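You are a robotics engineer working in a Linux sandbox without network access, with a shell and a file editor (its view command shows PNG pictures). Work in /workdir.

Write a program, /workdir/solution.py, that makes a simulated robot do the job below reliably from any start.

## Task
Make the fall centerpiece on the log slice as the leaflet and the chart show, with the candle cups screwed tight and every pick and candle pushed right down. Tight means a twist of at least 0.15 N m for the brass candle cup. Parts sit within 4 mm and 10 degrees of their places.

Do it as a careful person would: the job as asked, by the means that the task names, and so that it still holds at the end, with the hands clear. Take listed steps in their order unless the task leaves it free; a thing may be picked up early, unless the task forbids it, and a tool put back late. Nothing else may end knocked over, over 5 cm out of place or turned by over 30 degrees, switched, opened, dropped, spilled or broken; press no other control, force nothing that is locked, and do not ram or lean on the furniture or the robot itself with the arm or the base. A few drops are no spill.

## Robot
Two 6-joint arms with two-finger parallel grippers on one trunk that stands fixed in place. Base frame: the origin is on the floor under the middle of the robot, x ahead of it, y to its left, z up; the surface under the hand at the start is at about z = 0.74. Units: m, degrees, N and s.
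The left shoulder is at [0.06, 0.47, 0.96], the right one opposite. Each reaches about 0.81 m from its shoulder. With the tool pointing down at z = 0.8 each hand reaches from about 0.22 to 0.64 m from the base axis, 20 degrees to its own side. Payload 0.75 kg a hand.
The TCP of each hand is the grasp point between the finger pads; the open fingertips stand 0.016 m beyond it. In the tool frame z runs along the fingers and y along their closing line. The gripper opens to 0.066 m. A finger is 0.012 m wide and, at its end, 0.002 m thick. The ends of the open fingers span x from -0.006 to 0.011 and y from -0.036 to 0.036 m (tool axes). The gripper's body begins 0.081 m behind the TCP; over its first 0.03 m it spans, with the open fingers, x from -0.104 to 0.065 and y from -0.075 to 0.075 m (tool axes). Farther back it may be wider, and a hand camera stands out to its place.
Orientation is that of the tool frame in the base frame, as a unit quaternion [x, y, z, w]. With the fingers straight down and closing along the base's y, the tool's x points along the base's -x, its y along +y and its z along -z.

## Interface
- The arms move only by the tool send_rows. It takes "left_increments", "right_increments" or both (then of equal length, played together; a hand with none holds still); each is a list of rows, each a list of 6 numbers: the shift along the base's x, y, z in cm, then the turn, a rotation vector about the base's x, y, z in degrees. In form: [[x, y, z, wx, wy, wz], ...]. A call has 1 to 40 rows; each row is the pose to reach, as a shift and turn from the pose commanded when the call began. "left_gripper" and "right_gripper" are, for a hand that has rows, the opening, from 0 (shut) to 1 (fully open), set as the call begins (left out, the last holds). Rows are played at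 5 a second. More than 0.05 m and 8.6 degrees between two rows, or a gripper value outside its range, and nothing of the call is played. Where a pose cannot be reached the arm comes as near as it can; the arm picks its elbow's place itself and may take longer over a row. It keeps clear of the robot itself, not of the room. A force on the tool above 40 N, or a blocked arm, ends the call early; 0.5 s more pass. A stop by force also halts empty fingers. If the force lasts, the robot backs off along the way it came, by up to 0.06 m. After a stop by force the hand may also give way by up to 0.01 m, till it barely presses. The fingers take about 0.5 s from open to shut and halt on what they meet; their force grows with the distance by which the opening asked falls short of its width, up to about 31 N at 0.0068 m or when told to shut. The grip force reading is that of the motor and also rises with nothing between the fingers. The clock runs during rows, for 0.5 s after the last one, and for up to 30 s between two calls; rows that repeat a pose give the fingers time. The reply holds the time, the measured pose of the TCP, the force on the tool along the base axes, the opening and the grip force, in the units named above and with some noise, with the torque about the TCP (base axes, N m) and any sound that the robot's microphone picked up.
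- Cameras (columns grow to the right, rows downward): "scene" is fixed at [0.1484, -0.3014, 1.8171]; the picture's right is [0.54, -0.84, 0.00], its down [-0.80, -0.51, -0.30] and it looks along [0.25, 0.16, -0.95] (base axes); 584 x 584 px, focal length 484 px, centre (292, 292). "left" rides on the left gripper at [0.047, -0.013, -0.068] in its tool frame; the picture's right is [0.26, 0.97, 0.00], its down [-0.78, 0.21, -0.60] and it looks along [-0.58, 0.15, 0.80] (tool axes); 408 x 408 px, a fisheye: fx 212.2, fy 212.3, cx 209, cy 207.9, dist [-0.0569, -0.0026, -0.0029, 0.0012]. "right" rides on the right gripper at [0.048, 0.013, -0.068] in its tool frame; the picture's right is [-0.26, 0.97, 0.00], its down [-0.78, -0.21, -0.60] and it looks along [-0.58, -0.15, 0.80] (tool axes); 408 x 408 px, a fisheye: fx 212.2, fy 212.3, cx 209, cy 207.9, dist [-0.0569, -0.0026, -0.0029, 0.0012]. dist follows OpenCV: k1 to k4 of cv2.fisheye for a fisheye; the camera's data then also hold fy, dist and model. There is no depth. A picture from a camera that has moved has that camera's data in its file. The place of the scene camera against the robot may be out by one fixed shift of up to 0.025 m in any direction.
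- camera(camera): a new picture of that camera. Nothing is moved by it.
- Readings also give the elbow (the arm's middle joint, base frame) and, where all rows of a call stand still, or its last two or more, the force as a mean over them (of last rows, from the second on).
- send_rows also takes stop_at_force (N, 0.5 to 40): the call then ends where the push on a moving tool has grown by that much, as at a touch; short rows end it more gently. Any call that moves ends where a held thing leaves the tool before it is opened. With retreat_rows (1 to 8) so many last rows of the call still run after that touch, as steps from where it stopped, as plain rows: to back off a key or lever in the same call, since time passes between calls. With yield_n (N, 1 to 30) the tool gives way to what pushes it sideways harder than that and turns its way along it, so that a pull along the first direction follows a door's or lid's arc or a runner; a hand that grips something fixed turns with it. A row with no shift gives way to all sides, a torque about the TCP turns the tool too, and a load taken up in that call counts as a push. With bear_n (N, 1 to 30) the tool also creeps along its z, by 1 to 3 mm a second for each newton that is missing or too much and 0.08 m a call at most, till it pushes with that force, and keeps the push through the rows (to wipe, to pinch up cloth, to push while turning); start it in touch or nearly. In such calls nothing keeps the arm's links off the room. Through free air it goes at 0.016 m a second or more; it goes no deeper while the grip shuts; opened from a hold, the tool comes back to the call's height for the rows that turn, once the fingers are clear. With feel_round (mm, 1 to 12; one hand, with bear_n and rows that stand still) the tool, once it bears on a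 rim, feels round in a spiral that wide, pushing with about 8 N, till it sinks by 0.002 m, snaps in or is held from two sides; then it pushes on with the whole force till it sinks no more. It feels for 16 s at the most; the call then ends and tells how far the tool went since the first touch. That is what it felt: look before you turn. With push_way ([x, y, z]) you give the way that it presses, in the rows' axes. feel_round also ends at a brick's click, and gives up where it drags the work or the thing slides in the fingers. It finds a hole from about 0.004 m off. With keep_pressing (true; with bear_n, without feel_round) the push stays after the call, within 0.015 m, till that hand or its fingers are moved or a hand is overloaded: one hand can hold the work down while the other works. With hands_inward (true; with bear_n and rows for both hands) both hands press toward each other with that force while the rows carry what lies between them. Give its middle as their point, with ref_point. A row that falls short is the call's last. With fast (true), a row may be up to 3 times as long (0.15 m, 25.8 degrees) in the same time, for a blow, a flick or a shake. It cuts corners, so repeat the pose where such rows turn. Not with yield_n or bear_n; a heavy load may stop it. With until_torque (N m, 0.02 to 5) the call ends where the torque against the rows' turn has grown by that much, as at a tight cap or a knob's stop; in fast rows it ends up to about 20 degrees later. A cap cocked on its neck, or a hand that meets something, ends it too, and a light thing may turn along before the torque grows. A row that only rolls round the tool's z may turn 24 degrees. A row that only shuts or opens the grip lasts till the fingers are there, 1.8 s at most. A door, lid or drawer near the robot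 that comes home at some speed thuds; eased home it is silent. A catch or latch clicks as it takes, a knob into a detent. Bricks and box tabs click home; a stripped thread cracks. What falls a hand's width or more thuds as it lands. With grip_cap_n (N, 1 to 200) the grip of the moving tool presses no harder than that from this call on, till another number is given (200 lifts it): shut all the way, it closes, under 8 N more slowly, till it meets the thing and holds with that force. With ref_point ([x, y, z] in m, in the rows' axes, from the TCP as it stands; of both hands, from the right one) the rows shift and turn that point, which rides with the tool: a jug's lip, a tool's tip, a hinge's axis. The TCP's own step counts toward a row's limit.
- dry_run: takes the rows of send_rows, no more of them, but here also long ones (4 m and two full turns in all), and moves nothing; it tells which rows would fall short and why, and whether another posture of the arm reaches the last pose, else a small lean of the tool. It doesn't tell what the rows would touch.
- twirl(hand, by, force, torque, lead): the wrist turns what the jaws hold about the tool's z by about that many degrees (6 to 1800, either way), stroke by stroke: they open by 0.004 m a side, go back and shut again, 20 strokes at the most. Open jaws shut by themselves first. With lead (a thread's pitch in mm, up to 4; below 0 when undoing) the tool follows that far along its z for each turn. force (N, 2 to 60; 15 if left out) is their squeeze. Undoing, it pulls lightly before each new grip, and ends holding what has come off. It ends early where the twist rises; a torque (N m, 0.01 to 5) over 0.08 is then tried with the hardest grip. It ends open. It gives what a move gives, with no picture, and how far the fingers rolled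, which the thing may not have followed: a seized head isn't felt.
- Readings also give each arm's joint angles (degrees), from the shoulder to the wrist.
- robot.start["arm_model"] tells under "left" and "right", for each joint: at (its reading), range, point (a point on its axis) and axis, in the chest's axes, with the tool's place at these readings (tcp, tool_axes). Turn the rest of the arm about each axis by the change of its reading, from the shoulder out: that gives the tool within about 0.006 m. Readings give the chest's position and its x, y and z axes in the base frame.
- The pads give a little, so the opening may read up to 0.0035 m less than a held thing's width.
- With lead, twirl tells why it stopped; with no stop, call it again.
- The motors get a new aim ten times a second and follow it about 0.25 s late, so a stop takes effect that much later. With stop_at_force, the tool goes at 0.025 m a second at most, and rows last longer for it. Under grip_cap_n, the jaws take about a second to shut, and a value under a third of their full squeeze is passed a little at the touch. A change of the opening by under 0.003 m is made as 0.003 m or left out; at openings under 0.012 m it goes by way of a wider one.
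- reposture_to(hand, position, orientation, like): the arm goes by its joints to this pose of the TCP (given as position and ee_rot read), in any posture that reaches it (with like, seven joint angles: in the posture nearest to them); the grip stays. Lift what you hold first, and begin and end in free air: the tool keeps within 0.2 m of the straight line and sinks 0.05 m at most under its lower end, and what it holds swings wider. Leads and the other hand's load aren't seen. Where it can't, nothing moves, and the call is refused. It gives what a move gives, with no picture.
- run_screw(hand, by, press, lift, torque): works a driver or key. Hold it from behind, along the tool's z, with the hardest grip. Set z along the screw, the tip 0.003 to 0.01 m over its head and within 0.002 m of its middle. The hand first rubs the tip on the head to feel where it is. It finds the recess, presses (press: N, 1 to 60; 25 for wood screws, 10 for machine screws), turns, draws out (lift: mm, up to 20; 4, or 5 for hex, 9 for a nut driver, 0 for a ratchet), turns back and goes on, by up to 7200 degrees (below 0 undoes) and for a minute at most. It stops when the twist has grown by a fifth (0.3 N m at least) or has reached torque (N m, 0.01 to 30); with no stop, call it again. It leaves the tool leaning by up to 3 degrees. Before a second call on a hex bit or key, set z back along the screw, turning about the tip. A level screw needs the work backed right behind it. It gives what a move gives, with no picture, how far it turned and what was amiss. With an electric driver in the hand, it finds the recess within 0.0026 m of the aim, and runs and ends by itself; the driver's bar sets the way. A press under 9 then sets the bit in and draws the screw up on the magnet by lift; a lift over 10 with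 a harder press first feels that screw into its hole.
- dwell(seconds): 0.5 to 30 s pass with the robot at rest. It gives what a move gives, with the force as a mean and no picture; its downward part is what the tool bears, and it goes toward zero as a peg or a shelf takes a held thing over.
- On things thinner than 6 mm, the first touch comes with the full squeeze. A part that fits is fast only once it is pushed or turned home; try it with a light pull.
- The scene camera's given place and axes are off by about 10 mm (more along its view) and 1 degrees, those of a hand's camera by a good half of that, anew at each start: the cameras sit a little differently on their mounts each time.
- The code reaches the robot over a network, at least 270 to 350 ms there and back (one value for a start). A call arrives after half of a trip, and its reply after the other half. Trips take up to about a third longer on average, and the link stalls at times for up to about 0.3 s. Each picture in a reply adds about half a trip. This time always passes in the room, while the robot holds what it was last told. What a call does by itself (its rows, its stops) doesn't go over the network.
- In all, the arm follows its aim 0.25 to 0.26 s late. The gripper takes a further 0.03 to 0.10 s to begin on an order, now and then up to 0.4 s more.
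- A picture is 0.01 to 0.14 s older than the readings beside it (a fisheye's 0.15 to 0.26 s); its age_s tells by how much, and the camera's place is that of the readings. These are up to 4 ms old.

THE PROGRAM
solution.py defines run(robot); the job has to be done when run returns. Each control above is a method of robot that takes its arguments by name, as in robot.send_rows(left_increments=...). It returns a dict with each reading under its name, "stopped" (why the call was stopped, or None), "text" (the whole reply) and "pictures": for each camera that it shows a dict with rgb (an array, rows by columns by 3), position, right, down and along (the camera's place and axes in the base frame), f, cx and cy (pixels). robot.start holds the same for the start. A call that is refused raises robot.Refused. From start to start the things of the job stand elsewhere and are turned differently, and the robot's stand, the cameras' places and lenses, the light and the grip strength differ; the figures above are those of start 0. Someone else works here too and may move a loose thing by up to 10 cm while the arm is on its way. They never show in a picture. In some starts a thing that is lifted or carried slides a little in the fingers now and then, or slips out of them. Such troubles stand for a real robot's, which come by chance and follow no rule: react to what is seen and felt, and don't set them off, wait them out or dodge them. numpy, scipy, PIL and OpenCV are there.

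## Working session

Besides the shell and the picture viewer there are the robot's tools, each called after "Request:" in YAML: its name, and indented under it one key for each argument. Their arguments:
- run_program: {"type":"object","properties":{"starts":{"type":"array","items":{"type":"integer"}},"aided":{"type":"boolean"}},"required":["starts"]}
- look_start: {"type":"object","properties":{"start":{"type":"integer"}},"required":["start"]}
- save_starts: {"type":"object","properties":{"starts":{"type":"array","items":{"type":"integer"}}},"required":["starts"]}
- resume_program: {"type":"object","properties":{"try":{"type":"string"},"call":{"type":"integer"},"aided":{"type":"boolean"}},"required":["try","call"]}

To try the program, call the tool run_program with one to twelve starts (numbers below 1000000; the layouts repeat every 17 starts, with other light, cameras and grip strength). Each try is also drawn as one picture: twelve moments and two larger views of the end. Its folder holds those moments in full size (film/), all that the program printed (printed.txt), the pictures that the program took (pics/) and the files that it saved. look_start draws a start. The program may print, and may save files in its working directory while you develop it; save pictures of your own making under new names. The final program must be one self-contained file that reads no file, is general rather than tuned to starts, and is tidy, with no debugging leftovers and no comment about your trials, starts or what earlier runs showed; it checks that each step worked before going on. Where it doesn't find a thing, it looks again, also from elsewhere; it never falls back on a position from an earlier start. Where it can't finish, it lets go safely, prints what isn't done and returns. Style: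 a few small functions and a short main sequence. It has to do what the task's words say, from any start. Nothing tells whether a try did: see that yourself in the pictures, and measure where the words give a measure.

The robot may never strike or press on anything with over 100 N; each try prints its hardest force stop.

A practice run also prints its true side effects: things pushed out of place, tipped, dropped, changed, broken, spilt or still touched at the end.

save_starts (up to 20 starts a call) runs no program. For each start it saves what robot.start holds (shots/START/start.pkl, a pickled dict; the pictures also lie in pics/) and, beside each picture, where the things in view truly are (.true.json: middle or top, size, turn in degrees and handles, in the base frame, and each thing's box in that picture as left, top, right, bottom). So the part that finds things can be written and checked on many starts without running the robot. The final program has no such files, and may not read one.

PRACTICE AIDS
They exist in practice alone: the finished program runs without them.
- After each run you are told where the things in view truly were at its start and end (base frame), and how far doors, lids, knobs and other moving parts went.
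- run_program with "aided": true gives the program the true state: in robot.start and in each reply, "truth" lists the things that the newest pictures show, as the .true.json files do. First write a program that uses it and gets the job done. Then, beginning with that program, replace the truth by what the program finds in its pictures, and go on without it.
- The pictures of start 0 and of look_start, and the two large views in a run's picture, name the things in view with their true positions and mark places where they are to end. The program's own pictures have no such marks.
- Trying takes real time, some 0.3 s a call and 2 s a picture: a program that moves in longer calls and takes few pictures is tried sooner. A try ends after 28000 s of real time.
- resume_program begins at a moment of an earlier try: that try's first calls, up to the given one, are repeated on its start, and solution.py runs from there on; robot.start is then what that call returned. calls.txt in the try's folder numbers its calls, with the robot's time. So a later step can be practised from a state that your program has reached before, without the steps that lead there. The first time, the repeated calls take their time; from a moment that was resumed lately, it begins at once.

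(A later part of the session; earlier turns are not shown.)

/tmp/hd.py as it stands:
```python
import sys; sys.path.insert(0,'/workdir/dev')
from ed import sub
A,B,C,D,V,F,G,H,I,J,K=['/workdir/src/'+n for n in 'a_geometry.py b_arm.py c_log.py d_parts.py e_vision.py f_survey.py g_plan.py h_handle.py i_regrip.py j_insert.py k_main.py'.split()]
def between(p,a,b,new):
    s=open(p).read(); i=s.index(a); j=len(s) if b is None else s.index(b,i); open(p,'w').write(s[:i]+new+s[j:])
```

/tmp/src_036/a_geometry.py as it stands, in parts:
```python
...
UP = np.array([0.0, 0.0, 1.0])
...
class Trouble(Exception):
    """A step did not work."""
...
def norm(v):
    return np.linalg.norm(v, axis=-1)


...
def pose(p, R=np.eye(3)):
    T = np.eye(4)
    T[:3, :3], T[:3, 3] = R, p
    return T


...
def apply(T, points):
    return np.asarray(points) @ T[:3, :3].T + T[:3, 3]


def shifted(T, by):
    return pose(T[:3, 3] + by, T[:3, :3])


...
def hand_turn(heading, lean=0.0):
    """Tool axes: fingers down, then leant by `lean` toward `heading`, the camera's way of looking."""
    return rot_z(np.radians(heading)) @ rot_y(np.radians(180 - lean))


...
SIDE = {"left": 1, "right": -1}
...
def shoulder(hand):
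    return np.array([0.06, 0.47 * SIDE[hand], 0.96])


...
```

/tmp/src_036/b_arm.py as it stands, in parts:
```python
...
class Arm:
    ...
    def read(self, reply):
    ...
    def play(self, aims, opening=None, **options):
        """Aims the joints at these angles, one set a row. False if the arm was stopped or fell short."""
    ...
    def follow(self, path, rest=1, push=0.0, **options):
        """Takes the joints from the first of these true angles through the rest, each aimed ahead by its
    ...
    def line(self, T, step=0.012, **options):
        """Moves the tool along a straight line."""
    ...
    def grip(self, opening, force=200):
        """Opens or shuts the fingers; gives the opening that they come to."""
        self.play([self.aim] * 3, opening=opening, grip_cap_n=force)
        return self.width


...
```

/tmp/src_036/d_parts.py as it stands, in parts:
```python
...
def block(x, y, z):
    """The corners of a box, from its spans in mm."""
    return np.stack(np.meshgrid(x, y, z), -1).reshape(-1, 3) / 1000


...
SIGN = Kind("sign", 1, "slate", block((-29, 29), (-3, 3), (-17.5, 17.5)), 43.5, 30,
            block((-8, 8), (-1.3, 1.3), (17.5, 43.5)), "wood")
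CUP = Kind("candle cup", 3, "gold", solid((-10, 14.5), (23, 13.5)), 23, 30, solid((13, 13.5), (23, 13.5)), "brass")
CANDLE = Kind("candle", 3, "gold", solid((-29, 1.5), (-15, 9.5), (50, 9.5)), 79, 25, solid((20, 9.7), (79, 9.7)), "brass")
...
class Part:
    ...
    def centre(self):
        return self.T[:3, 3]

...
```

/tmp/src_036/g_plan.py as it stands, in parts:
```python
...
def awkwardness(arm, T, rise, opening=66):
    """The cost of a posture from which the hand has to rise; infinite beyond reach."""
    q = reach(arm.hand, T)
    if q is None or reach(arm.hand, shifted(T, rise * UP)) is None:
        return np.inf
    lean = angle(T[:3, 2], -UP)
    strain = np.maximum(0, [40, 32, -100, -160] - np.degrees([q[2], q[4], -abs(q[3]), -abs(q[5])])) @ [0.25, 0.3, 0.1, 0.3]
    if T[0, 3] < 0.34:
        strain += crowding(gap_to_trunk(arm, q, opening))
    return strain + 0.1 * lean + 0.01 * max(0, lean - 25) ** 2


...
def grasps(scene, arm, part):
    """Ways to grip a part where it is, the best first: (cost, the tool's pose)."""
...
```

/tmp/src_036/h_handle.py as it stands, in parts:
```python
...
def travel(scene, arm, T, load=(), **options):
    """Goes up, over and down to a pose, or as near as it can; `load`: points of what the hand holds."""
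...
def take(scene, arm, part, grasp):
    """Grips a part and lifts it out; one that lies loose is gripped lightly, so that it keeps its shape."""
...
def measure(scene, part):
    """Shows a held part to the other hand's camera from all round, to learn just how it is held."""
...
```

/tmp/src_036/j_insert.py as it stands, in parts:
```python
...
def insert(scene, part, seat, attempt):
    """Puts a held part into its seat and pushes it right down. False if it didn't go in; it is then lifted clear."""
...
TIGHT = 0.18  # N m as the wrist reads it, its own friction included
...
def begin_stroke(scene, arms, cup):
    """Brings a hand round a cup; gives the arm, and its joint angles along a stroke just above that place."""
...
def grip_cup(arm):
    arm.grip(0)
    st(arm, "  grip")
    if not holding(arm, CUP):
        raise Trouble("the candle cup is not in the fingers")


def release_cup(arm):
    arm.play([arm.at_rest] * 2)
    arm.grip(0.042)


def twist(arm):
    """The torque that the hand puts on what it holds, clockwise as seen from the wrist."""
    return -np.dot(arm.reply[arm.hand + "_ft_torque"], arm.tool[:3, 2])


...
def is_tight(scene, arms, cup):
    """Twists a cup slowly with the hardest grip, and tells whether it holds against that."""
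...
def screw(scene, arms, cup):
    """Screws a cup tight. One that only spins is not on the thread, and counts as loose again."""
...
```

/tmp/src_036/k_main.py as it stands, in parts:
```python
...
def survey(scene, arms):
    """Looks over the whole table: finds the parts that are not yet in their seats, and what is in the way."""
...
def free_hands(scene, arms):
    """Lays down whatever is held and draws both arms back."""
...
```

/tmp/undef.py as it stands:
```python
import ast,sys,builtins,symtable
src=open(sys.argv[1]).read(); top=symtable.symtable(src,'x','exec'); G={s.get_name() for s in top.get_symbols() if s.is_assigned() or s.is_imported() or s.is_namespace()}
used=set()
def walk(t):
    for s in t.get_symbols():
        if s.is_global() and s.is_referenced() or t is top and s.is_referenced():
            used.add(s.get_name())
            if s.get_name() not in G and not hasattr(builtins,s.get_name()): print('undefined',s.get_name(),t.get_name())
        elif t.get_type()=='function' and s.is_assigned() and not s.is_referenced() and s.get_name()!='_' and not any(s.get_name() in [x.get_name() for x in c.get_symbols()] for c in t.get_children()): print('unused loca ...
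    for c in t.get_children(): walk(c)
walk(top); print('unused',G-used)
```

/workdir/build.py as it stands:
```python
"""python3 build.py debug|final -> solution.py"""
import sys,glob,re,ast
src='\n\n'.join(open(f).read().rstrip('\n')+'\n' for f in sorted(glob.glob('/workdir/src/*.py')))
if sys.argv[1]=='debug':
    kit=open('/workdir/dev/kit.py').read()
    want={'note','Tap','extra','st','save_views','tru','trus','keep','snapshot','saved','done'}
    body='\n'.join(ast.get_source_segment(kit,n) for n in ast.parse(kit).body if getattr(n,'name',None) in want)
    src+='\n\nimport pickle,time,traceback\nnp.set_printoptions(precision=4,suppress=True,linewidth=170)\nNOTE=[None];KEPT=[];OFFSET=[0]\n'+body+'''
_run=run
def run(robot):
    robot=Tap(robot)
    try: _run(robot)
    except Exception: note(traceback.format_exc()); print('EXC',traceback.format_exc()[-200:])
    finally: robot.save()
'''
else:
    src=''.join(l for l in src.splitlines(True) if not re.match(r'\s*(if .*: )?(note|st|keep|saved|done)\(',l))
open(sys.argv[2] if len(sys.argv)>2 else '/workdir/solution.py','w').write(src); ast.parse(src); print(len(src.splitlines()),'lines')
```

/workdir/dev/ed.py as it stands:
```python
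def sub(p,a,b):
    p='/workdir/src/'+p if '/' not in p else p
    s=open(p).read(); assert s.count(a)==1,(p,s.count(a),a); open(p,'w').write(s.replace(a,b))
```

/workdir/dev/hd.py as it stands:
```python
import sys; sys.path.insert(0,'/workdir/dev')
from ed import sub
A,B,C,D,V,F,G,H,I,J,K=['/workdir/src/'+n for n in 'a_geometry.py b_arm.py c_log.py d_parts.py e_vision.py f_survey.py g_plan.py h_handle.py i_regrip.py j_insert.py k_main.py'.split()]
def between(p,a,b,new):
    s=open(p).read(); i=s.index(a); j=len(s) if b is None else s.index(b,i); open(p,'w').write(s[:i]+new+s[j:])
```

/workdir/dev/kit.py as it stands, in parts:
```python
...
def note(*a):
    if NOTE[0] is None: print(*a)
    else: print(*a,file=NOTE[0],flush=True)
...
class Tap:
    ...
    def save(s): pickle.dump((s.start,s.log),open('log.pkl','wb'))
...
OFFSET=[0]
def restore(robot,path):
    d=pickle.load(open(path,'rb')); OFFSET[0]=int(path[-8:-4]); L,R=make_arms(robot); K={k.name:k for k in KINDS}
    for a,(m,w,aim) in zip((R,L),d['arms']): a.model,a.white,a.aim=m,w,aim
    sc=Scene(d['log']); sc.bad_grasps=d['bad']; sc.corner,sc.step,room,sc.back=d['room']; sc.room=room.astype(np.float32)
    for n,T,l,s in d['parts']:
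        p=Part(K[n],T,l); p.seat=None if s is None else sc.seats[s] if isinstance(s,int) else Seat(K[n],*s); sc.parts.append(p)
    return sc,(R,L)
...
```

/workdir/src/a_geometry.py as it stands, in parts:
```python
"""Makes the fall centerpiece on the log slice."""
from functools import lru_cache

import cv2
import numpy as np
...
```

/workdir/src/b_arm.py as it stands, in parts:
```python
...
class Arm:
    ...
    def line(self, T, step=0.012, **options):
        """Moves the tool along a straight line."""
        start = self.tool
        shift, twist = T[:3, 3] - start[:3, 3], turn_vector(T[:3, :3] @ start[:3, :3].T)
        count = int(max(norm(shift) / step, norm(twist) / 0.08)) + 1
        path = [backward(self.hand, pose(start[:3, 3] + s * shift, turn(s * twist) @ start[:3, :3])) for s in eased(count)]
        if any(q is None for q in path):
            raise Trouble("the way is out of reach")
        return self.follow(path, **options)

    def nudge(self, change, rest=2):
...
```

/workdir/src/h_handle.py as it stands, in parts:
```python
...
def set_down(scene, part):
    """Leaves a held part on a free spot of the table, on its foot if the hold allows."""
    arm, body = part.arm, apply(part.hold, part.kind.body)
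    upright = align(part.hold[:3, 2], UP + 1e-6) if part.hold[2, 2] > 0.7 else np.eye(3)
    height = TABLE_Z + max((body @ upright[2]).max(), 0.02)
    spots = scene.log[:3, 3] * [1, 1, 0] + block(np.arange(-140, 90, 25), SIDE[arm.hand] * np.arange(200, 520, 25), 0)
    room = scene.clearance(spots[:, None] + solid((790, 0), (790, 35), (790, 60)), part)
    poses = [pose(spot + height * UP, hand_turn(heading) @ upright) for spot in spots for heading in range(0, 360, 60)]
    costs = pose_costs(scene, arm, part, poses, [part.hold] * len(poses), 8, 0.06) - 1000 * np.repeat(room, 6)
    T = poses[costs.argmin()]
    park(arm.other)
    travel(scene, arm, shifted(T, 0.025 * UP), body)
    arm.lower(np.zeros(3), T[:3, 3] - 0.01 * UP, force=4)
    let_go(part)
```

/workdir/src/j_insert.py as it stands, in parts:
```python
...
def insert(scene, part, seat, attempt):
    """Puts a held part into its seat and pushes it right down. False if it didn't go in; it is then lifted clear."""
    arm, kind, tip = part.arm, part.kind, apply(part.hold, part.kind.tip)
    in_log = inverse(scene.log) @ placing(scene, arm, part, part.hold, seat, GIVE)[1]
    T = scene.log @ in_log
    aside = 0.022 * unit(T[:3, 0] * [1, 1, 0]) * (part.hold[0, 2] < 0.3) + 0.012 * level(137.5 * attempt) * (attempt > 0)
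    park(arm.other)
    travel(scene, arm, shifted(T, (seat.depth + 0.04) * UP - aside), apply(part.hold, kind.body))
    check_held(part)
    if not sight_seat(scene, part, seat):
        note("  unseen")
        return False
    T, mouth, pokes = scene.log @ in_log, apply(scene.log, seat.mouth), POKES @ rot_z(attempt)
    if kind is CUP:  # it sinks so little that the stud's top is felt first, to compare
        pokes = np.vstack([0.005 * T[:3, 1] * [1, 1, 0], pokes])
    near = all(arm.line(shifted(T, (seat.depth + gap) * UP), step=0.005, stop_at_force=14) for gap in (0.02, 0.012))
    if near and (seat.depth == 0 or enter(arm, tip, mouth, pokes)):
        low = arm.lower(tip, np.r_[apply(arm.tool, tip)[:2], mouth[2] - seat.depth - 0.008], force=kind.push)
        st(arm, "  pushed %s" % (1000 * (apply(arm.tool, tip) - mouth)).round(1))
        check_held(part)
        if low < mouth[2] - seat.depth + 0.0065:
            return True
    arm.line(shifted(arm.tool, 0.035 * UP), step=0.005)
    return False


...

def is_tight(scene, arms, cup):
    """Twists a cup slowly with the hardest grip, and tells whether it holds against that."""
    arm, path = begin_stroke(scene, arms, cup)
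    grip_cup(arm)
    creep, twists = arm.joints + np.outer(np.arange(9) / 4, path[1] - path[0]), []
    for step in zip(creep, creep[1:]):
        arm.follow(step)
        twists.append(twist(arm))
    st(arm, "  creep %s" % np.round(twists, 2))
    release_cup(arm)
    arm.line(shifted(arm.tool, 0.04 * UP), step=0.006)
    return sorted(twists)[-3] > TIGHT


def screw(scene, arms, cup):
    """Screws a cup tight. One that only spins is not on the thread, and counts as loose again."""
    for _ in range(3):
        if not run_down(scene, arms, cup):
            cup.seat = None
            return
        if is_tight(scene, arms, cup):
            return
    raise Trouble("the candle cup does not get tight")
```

```bash
cd /workdir && python3 - <<'E'
exec(open('/workdir/dev/hd.py').read())
between(J,'def is_tight(','def screw(','''def is_tight(scene, arms, cup):
    """Twists a cup slowly with the hardest grip, and tells whether it holds against the twist that is asked for."""
    arm, path = begin_stroke(scene, arms, cup)
    grip_cup(arm)
    creep, held = arm.joints - path[0] + np.linspace(path[:-1], path[1:], 4, False, axis=1).reshape(-1, 6)[:40], 0
    for step in zip(creep, creep[1:]):
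        arm.follow(step)
        held += twist(arm) > TIGHT
        note("  creep %.2f" % twist(arm))
        if held == 3:
            break
    release_cup(arm)
    arm.line(shifted(arm.tool, 0.04 * UP), step=0.006)
    return held == 3


''')
sub(B,'''        """Moves the tool along a straight line."""''','''        """Moves the tool along a straight line, as far as it reaches. False if it didn't get to the end."""''')
sub(B,'''        if any(q is None for q in path):
            raise Trouble("the way is out of reach")
        return self.follow(path, **options)
''','''        reached = [self.joints] + list(takewhile(lambda q: q is not None and q[2] > 0.42, path[1:]))
        return self.follow(reached, **options) and len(reached) == len(path)
''')
sub(A,'from functools import lru_cache\n','from functools import lru_cache\nfrom itertools import takewhile\n')
sub(G,'[40, 32, -100, -160]','[50, 32, -100, -160]')
sub(J,'if low < mouth[2] - seat.depth + 0.0065:','if -0.0045 < low - mouth[2] + seat.depth < 0.0065:  # any deeper, it has moved in the fingers')
sub(H,'''    arm, body = part.arm, apply(part.hold, part.kind.body)
''','''    if part.kind is CANDLE:
        measure(scene, part)
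    arm, body = part.arm, apply(part.hold, part.kind.body)
''')
sub(H,'block(np.arange(-140, 90, 25), SIDE[arm.hand] * np.arange(200, 520, 25), 0)','block(np.arange(-90, 90, 25), SIDE[arm.hand] * np.arange(200, 540, 25), 0)')
E
python3 - <<'E'
import pickle,glob,collections,re
c=collections.Counter()
for f in glob.glob('/workdir/runs/036*/log.pkl'):
    s,lg=pickle.load(open(f,'rb'))
    for i,(n,k,r) in enumerate(lg):
        for l in r['text'].split('\n'):
            if 'heard' in l: c[(f[-11:-8],l)]+=1
print(c)
E
grep -h "torque grew" runs/036_*/notes.txt | grep "stroke to" | awk '{print $3}' | sort -n | uniq -c | tr '\n' ' ' | tr -s ' '; grep -h "OUT OF" runs/036_*/notes.txt | cut -c60-170 | sed -E 's/[0-9.]+/N/g' | sort | uniq -c
```

```text
Counter({('123', 'heard: thud'): 4, ('114', 'heard: thud, thud'): 1, ('129', 'heard: thud, thud, thud, thud'): 1, ('130', 'heard: thud'): 1})
 3 6 7 12 14 18 1 24 4 1062 8 1068 5 1074 8 1080 2 1086 1 1092 1 1116 1 1134       2 he arm can: row N (row N: the arm can't take that pose from this posture; short by N m and N degrees)
      6 he arm can: row N (row N: the arm is stretched; short by N m and N degrees)
      2 the arm can: row N (row N: the arm can't take that pose from this posture; short by N m and N degrees)
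      1 the arm can: row N (row N: the arm is stretched; short by N m and N degrees)
```

```bash
cd /workdir && python3 - <<'E'
exec(open('/workdir/dev/hd.py').read())
sub(B,'lambda q: q is not None and q[2] > 0.42','lambda q: q is not None')
E
cat > solution.py <<'E'
import sys,os; sys.path.insert(0,'/workdir/dev')
from kit import *
import kit,traceback
def run(robot):
    robot=Tap(robot); s=os.getcwd().split('start')[-1]
    sc,arms=restore(robot,sorted(glob.glob('/workdir/runs/036_start%s/snap*.pkl'%s))[0]); OFFSET[0]=0
    for a in arms: a.aim=a.at_rest
    rng=np.random.default_rng(int(s))
    parts=[p for k in (CUP,SIGN,CANDLE) for p in sc.parts if p.kind is k]
    try:
      for part in parts:
        try:
            arm=min(arms,key=lambda a:norm(part.centre-shoulder(a.hand)))
            take(sc,arm,part,grasps(sc,arm,part)[0][1])
            t=rng.uniform(0,1); goal=np.r_[0.33,0,1.0]*t+(1-t)*np.r_[part.centre[:2],0.9]
            T=pose(goal,hand_turn(-90*SIDE[arm.hand],55*t))
            travel(sc,arm,T,apply(part.hold,part.kind.body)); arm.grip(0.066); part.arm=None
            arm.play([arm.aim]*5); print(part.kind.name,goal.round(2))
        except Trouble as e: note('TROUBLE',e); print(e)
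      sc.parts=[]; free_hands(sc,arms); survey(sc,arms); free_hands(sc,arms); robot.camera(camera='scene')
    except Exception: print(traceback.format_exc()[-600:])
    robot.save()
E
```

```text
(no output)
```

Request:
run_program:
  starts: [118,130]
  aided: true

```text
start 118: the program ran to its end; ended at 378 s after 174 calls; force stops 0; side effects: cp cup3 on the floor; picture: runs/039_start118/film.png
truly, at the start (base frame, m): drilled log slice middle [0.457, -0.07, 0.76], turned -85.0 degrees; green hydrangea pick middle [0.5, -0.298, 0.783], turned -90.0 degrees; orange pumpkin pick middle [0.5, -0.37, 0.782], turned -43.0 degrees; red rose pick middle [0.498, -0.442, 0.777], turned 4.0 degrees; pine cone pick middle [0.427, -0.296, 0.787], turned 51.0 degrees; orange pumpkin pick middle [0.404, -0.483, 0.774], turned 128.0 degrees; white rose pick middle [0.43, -0.371, 0.777], turned 145.0 degrees; white rose pick middle [0.43, 0.148, 0.777], turned -168.0 degrees; orange pumpkin pick middle [0.511, 0.356, 0.757], turned 159.0 degrees; pine cone pick middle [0.5, 0.147, 0.787], turned -74.0 degrees; red rose pick middle [0.401, 0.338, 0.753], turned 90.0 degrees; orange pumpkin pick middle [0.428, 0.22, 0.782], turned 20.0 degrees; green hydrangea pick middle [0.5, 0.22, 0.783], turned 67.0 degrees; little chalk sign middle [0.571, 0.22, 0.782], turned -90.0 degrees; yellow taper candle middle [0.572, -0.37, 0.807], turned -90.0 degrees; yellow taper candle middle [0.572, 0.148, 0.807], turned -90.0 degrees
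truly, at the end (base frame, m): drilled log slice middle [0.457, -0.07, 0.76], turned -85.0 degrees; green hydrangea pick middle [0.5, -0.298, 0.783], turned -90.0 degrees; orange pumpkin pick middle [0.5, -0.37, 0.782], turned -43.0 degrees; red rose pick middle [0.498, -0.442, 0.777], turned 4.0 degrees; pine cone pick middle [0.427, -0.296, 0.787], turned 51.0 degrees; orange pumpkin pick middle [0.404, -0.483, 0.774], turned 128.0 degrees; white rose pick middle [0.43, -0.371, 0.777], turned 145.0 degrees; white rose pick middle [0.431, 0.151, 0.777], turned -165.0 degrees; orange pumpkin pick middle [0.511, 0.356, 0.757], turned 159.0 degrees; pine cone pick middle [0.503, 0.147, 0.787], turned -73.0 degrees; red rose pick middle [0.401, 0.338, 0.753], turned 90.0 degrees; orange pumpkin pick middle [0.428, 0.22, 0.782], turned 20.0 degrees; green hydrangea pick middle [0.5, 0.221, 0.783], turned 69.0 degrees; little chalk sign middle [0.573, 0.22, 0.782], turned -90.0 degrees; yellow taper candle middle [0.56, -0.354, 0.825], turned 90.0 degrees; yellow taper candle middle [0.472, 0.114, 0.779], turned -4.0 degrees
candle cup [ 0.33 -0.03  0.99]
candle cup [ 0.33 -0.02  0.99]
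candle cup [0.32 0.13 0.93]
the sign is not where it was
candle [0.53 0.23 0.92]
candle [0.45 0.07 0.95]
candle [ 0.57 -0.36  0.9 ]

start 130: the program ran to its end; ended at 400 s after 190 calls; force stops 0; side effects: cp cup2 on the floor; picture: runs/039_start130/film.png
truly, at the start (base frame, m): drilled log slice middle [0.382, -0.08, 0.76], turned -89.0 degrees; green hydrangea pick middle [0.45, -0.298, 0.783], turned -90.0 degrees; orange pumpkin pick middle [0.45, -0.37, 0.782], turned -43.0 degrees; red rose pick middle [0.445, -0.522, 0.753], turned 68.0 degrees; pine cone pick middle [0.377, -0.297, 0.787], turned 51.0 degrees; orange pumpkin pick middle [0.324, -0.459, 0.757], turned 16.0 degrees; white rose pick middle [0.379, -0.371, 0.777], turned 145.0 degrees; white rose pick middle [0.38, 0.148, 0.777], turned -168.0 degrees; orange pumpkin pick middle [0.467, 0.346, 0.774], turned -37.0 degrees; pine cone pick middle [0.451, 0.147, 0.787], turned -74.0 degrees; red rose pick middle [0.284, 0.369, 0.753], turned -5.0 degrees; orange pumpkin pick middle [0.337, 0.236, 0.774], turned -112.0 degrees; green hydrangea pick middle [0.45, 0.22, 0.783], turned 67.0 degrees; little chalk sign middle [0.521, 0.22, 0.782], turned -90.0 degrees; yellow taper candle middle [0.522, 0.148, 0.807], turned -90.0 degrees; yellow taper candle middle [0.522, 0.292, 0.807], turned -90.0 degrees
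truly, at the end (base frame, m): drilled log slice middle [0.382, -0.08, 0.76], turned -89.0 degrees; green hydrangea pick middle [0.45, -0.298, 0.783], turned -90.0 degrees; orange pumpkin pick middle [0.45, -0.37, 0.782], turned -43.0 degrees; red rose pick middle [0.445, -0.522, 0.753], turned 68.0 degrees; pine cone pick middle [0.377, -0.297, 0.787], turned 51.0 degrees; orange pumpkin pick middle [0.324, -0.459, 0.757], turned 16.0 degrees; white rose pick middle [0.379, -0.371, 0.777], turned 145.0 degrees; white rose pick middle [0.378, 0.15, 0.777], turned -168.0 degrees; orange pumpkin pick middle [0.467, 0.346, 0.774], turned -37.0 degrees; pine cone pick middle [0.453, 0.15, 0.787], turned -79.0 degrees; red rose pick middle [0.284, 0.369, 0.753], turned -5.0 degrees; orange pumpkin pick middle [0.337, 0.236, 0.774], turned -112.0 degrees; green hydrangea pick middle [0.45, 0.22, 0.783], turned 67.0 degrees; little chalk sign middle [0.477, 0.02, 0.775], turned 113.0 degrees; yellow taper candle middle [0.613, -0.411, 0.75], turned 9.0 degrees; yellow taper candle middle [0.382, 0.066, 0.782], turned 2.0 degrees
candle cup [0.3  0.07 0.95]
candle cup [ 0.31 -0.27  0.91]
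candle cup [ 0.26 -0.23  0.93]
sign [0.44 0.13 0.94]
candle [0.38 0.04 0.98]
candle [0.43 0.16 0.95]
candle [ 0.52 -0.36  0.9 ]
```

```bash
cd /workdir && for s in 118 130; do grep "^survey" runs/039_start$s/notes.txt | tr ' ' '\n' | grep -i "can\|sig" | tr '\n' ' '; echo; done; python3 - <<'E'
import cv2,glob,numpy as np
ims=[cv2.resize(cv2.imread(sorted(glob.glob('/workdir/runs/039_start%d/pics/*_scene.png'%s))[-1])[120:480,20:560],None,fx=1.35,fy=1.35,interpolation=cv2.INTER_CUBIC) for s in (118,130)]
cv2.imwrite('/tmp/m.png',np.hstack(ims))
E
```

```text
can:90(336,-60,797)t0 sig:88(585,217,795)t0 can:82(321,67,763)t0 can:74(566,-359,827)t0 
can:89(237,-192,763)t0 can:70(275,74,763)t0 sig:51(462,22,768)t0 
```

View /tmp/m.png

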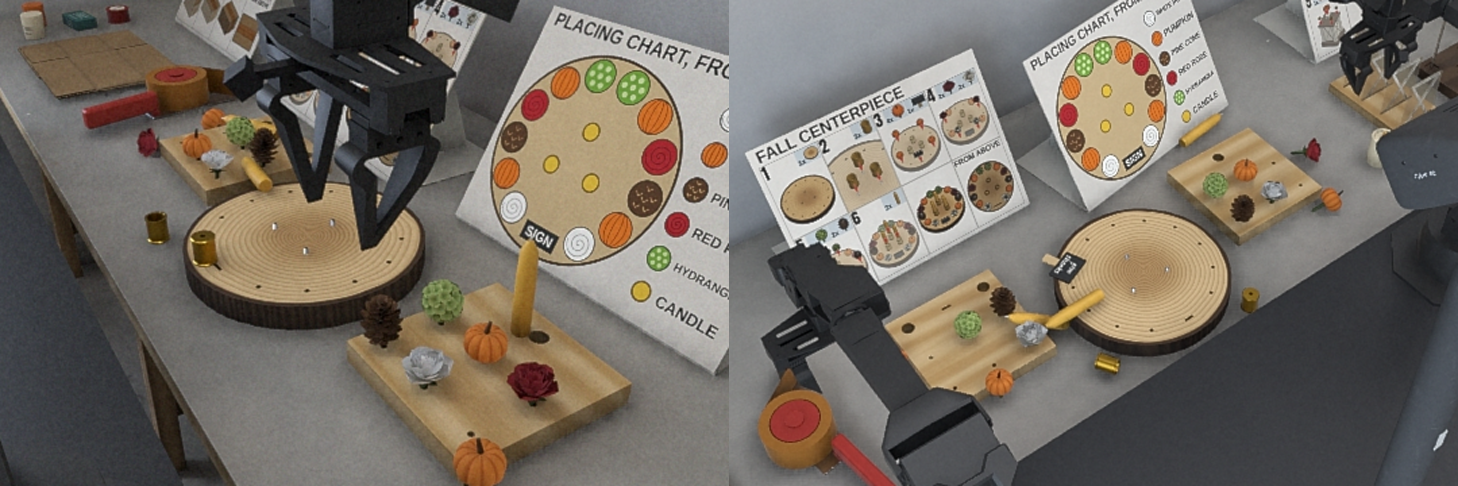

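```bash
cd /workdir && grep -B1 "TROUBLE" runs/039_start118/notes.txt | cut -c1-120; python3 build.py debug && python3 /tmp/undef.py solution.py | grep -v "unused local" | head; rm -rf /tmp/src_040; cp -r src /tmp/src_040
```

```text
  there: likeness 0.91 change [-5.8  5.1  2.2]
TROUBLE the sign is not where it was
1758 lines
unused set()
```

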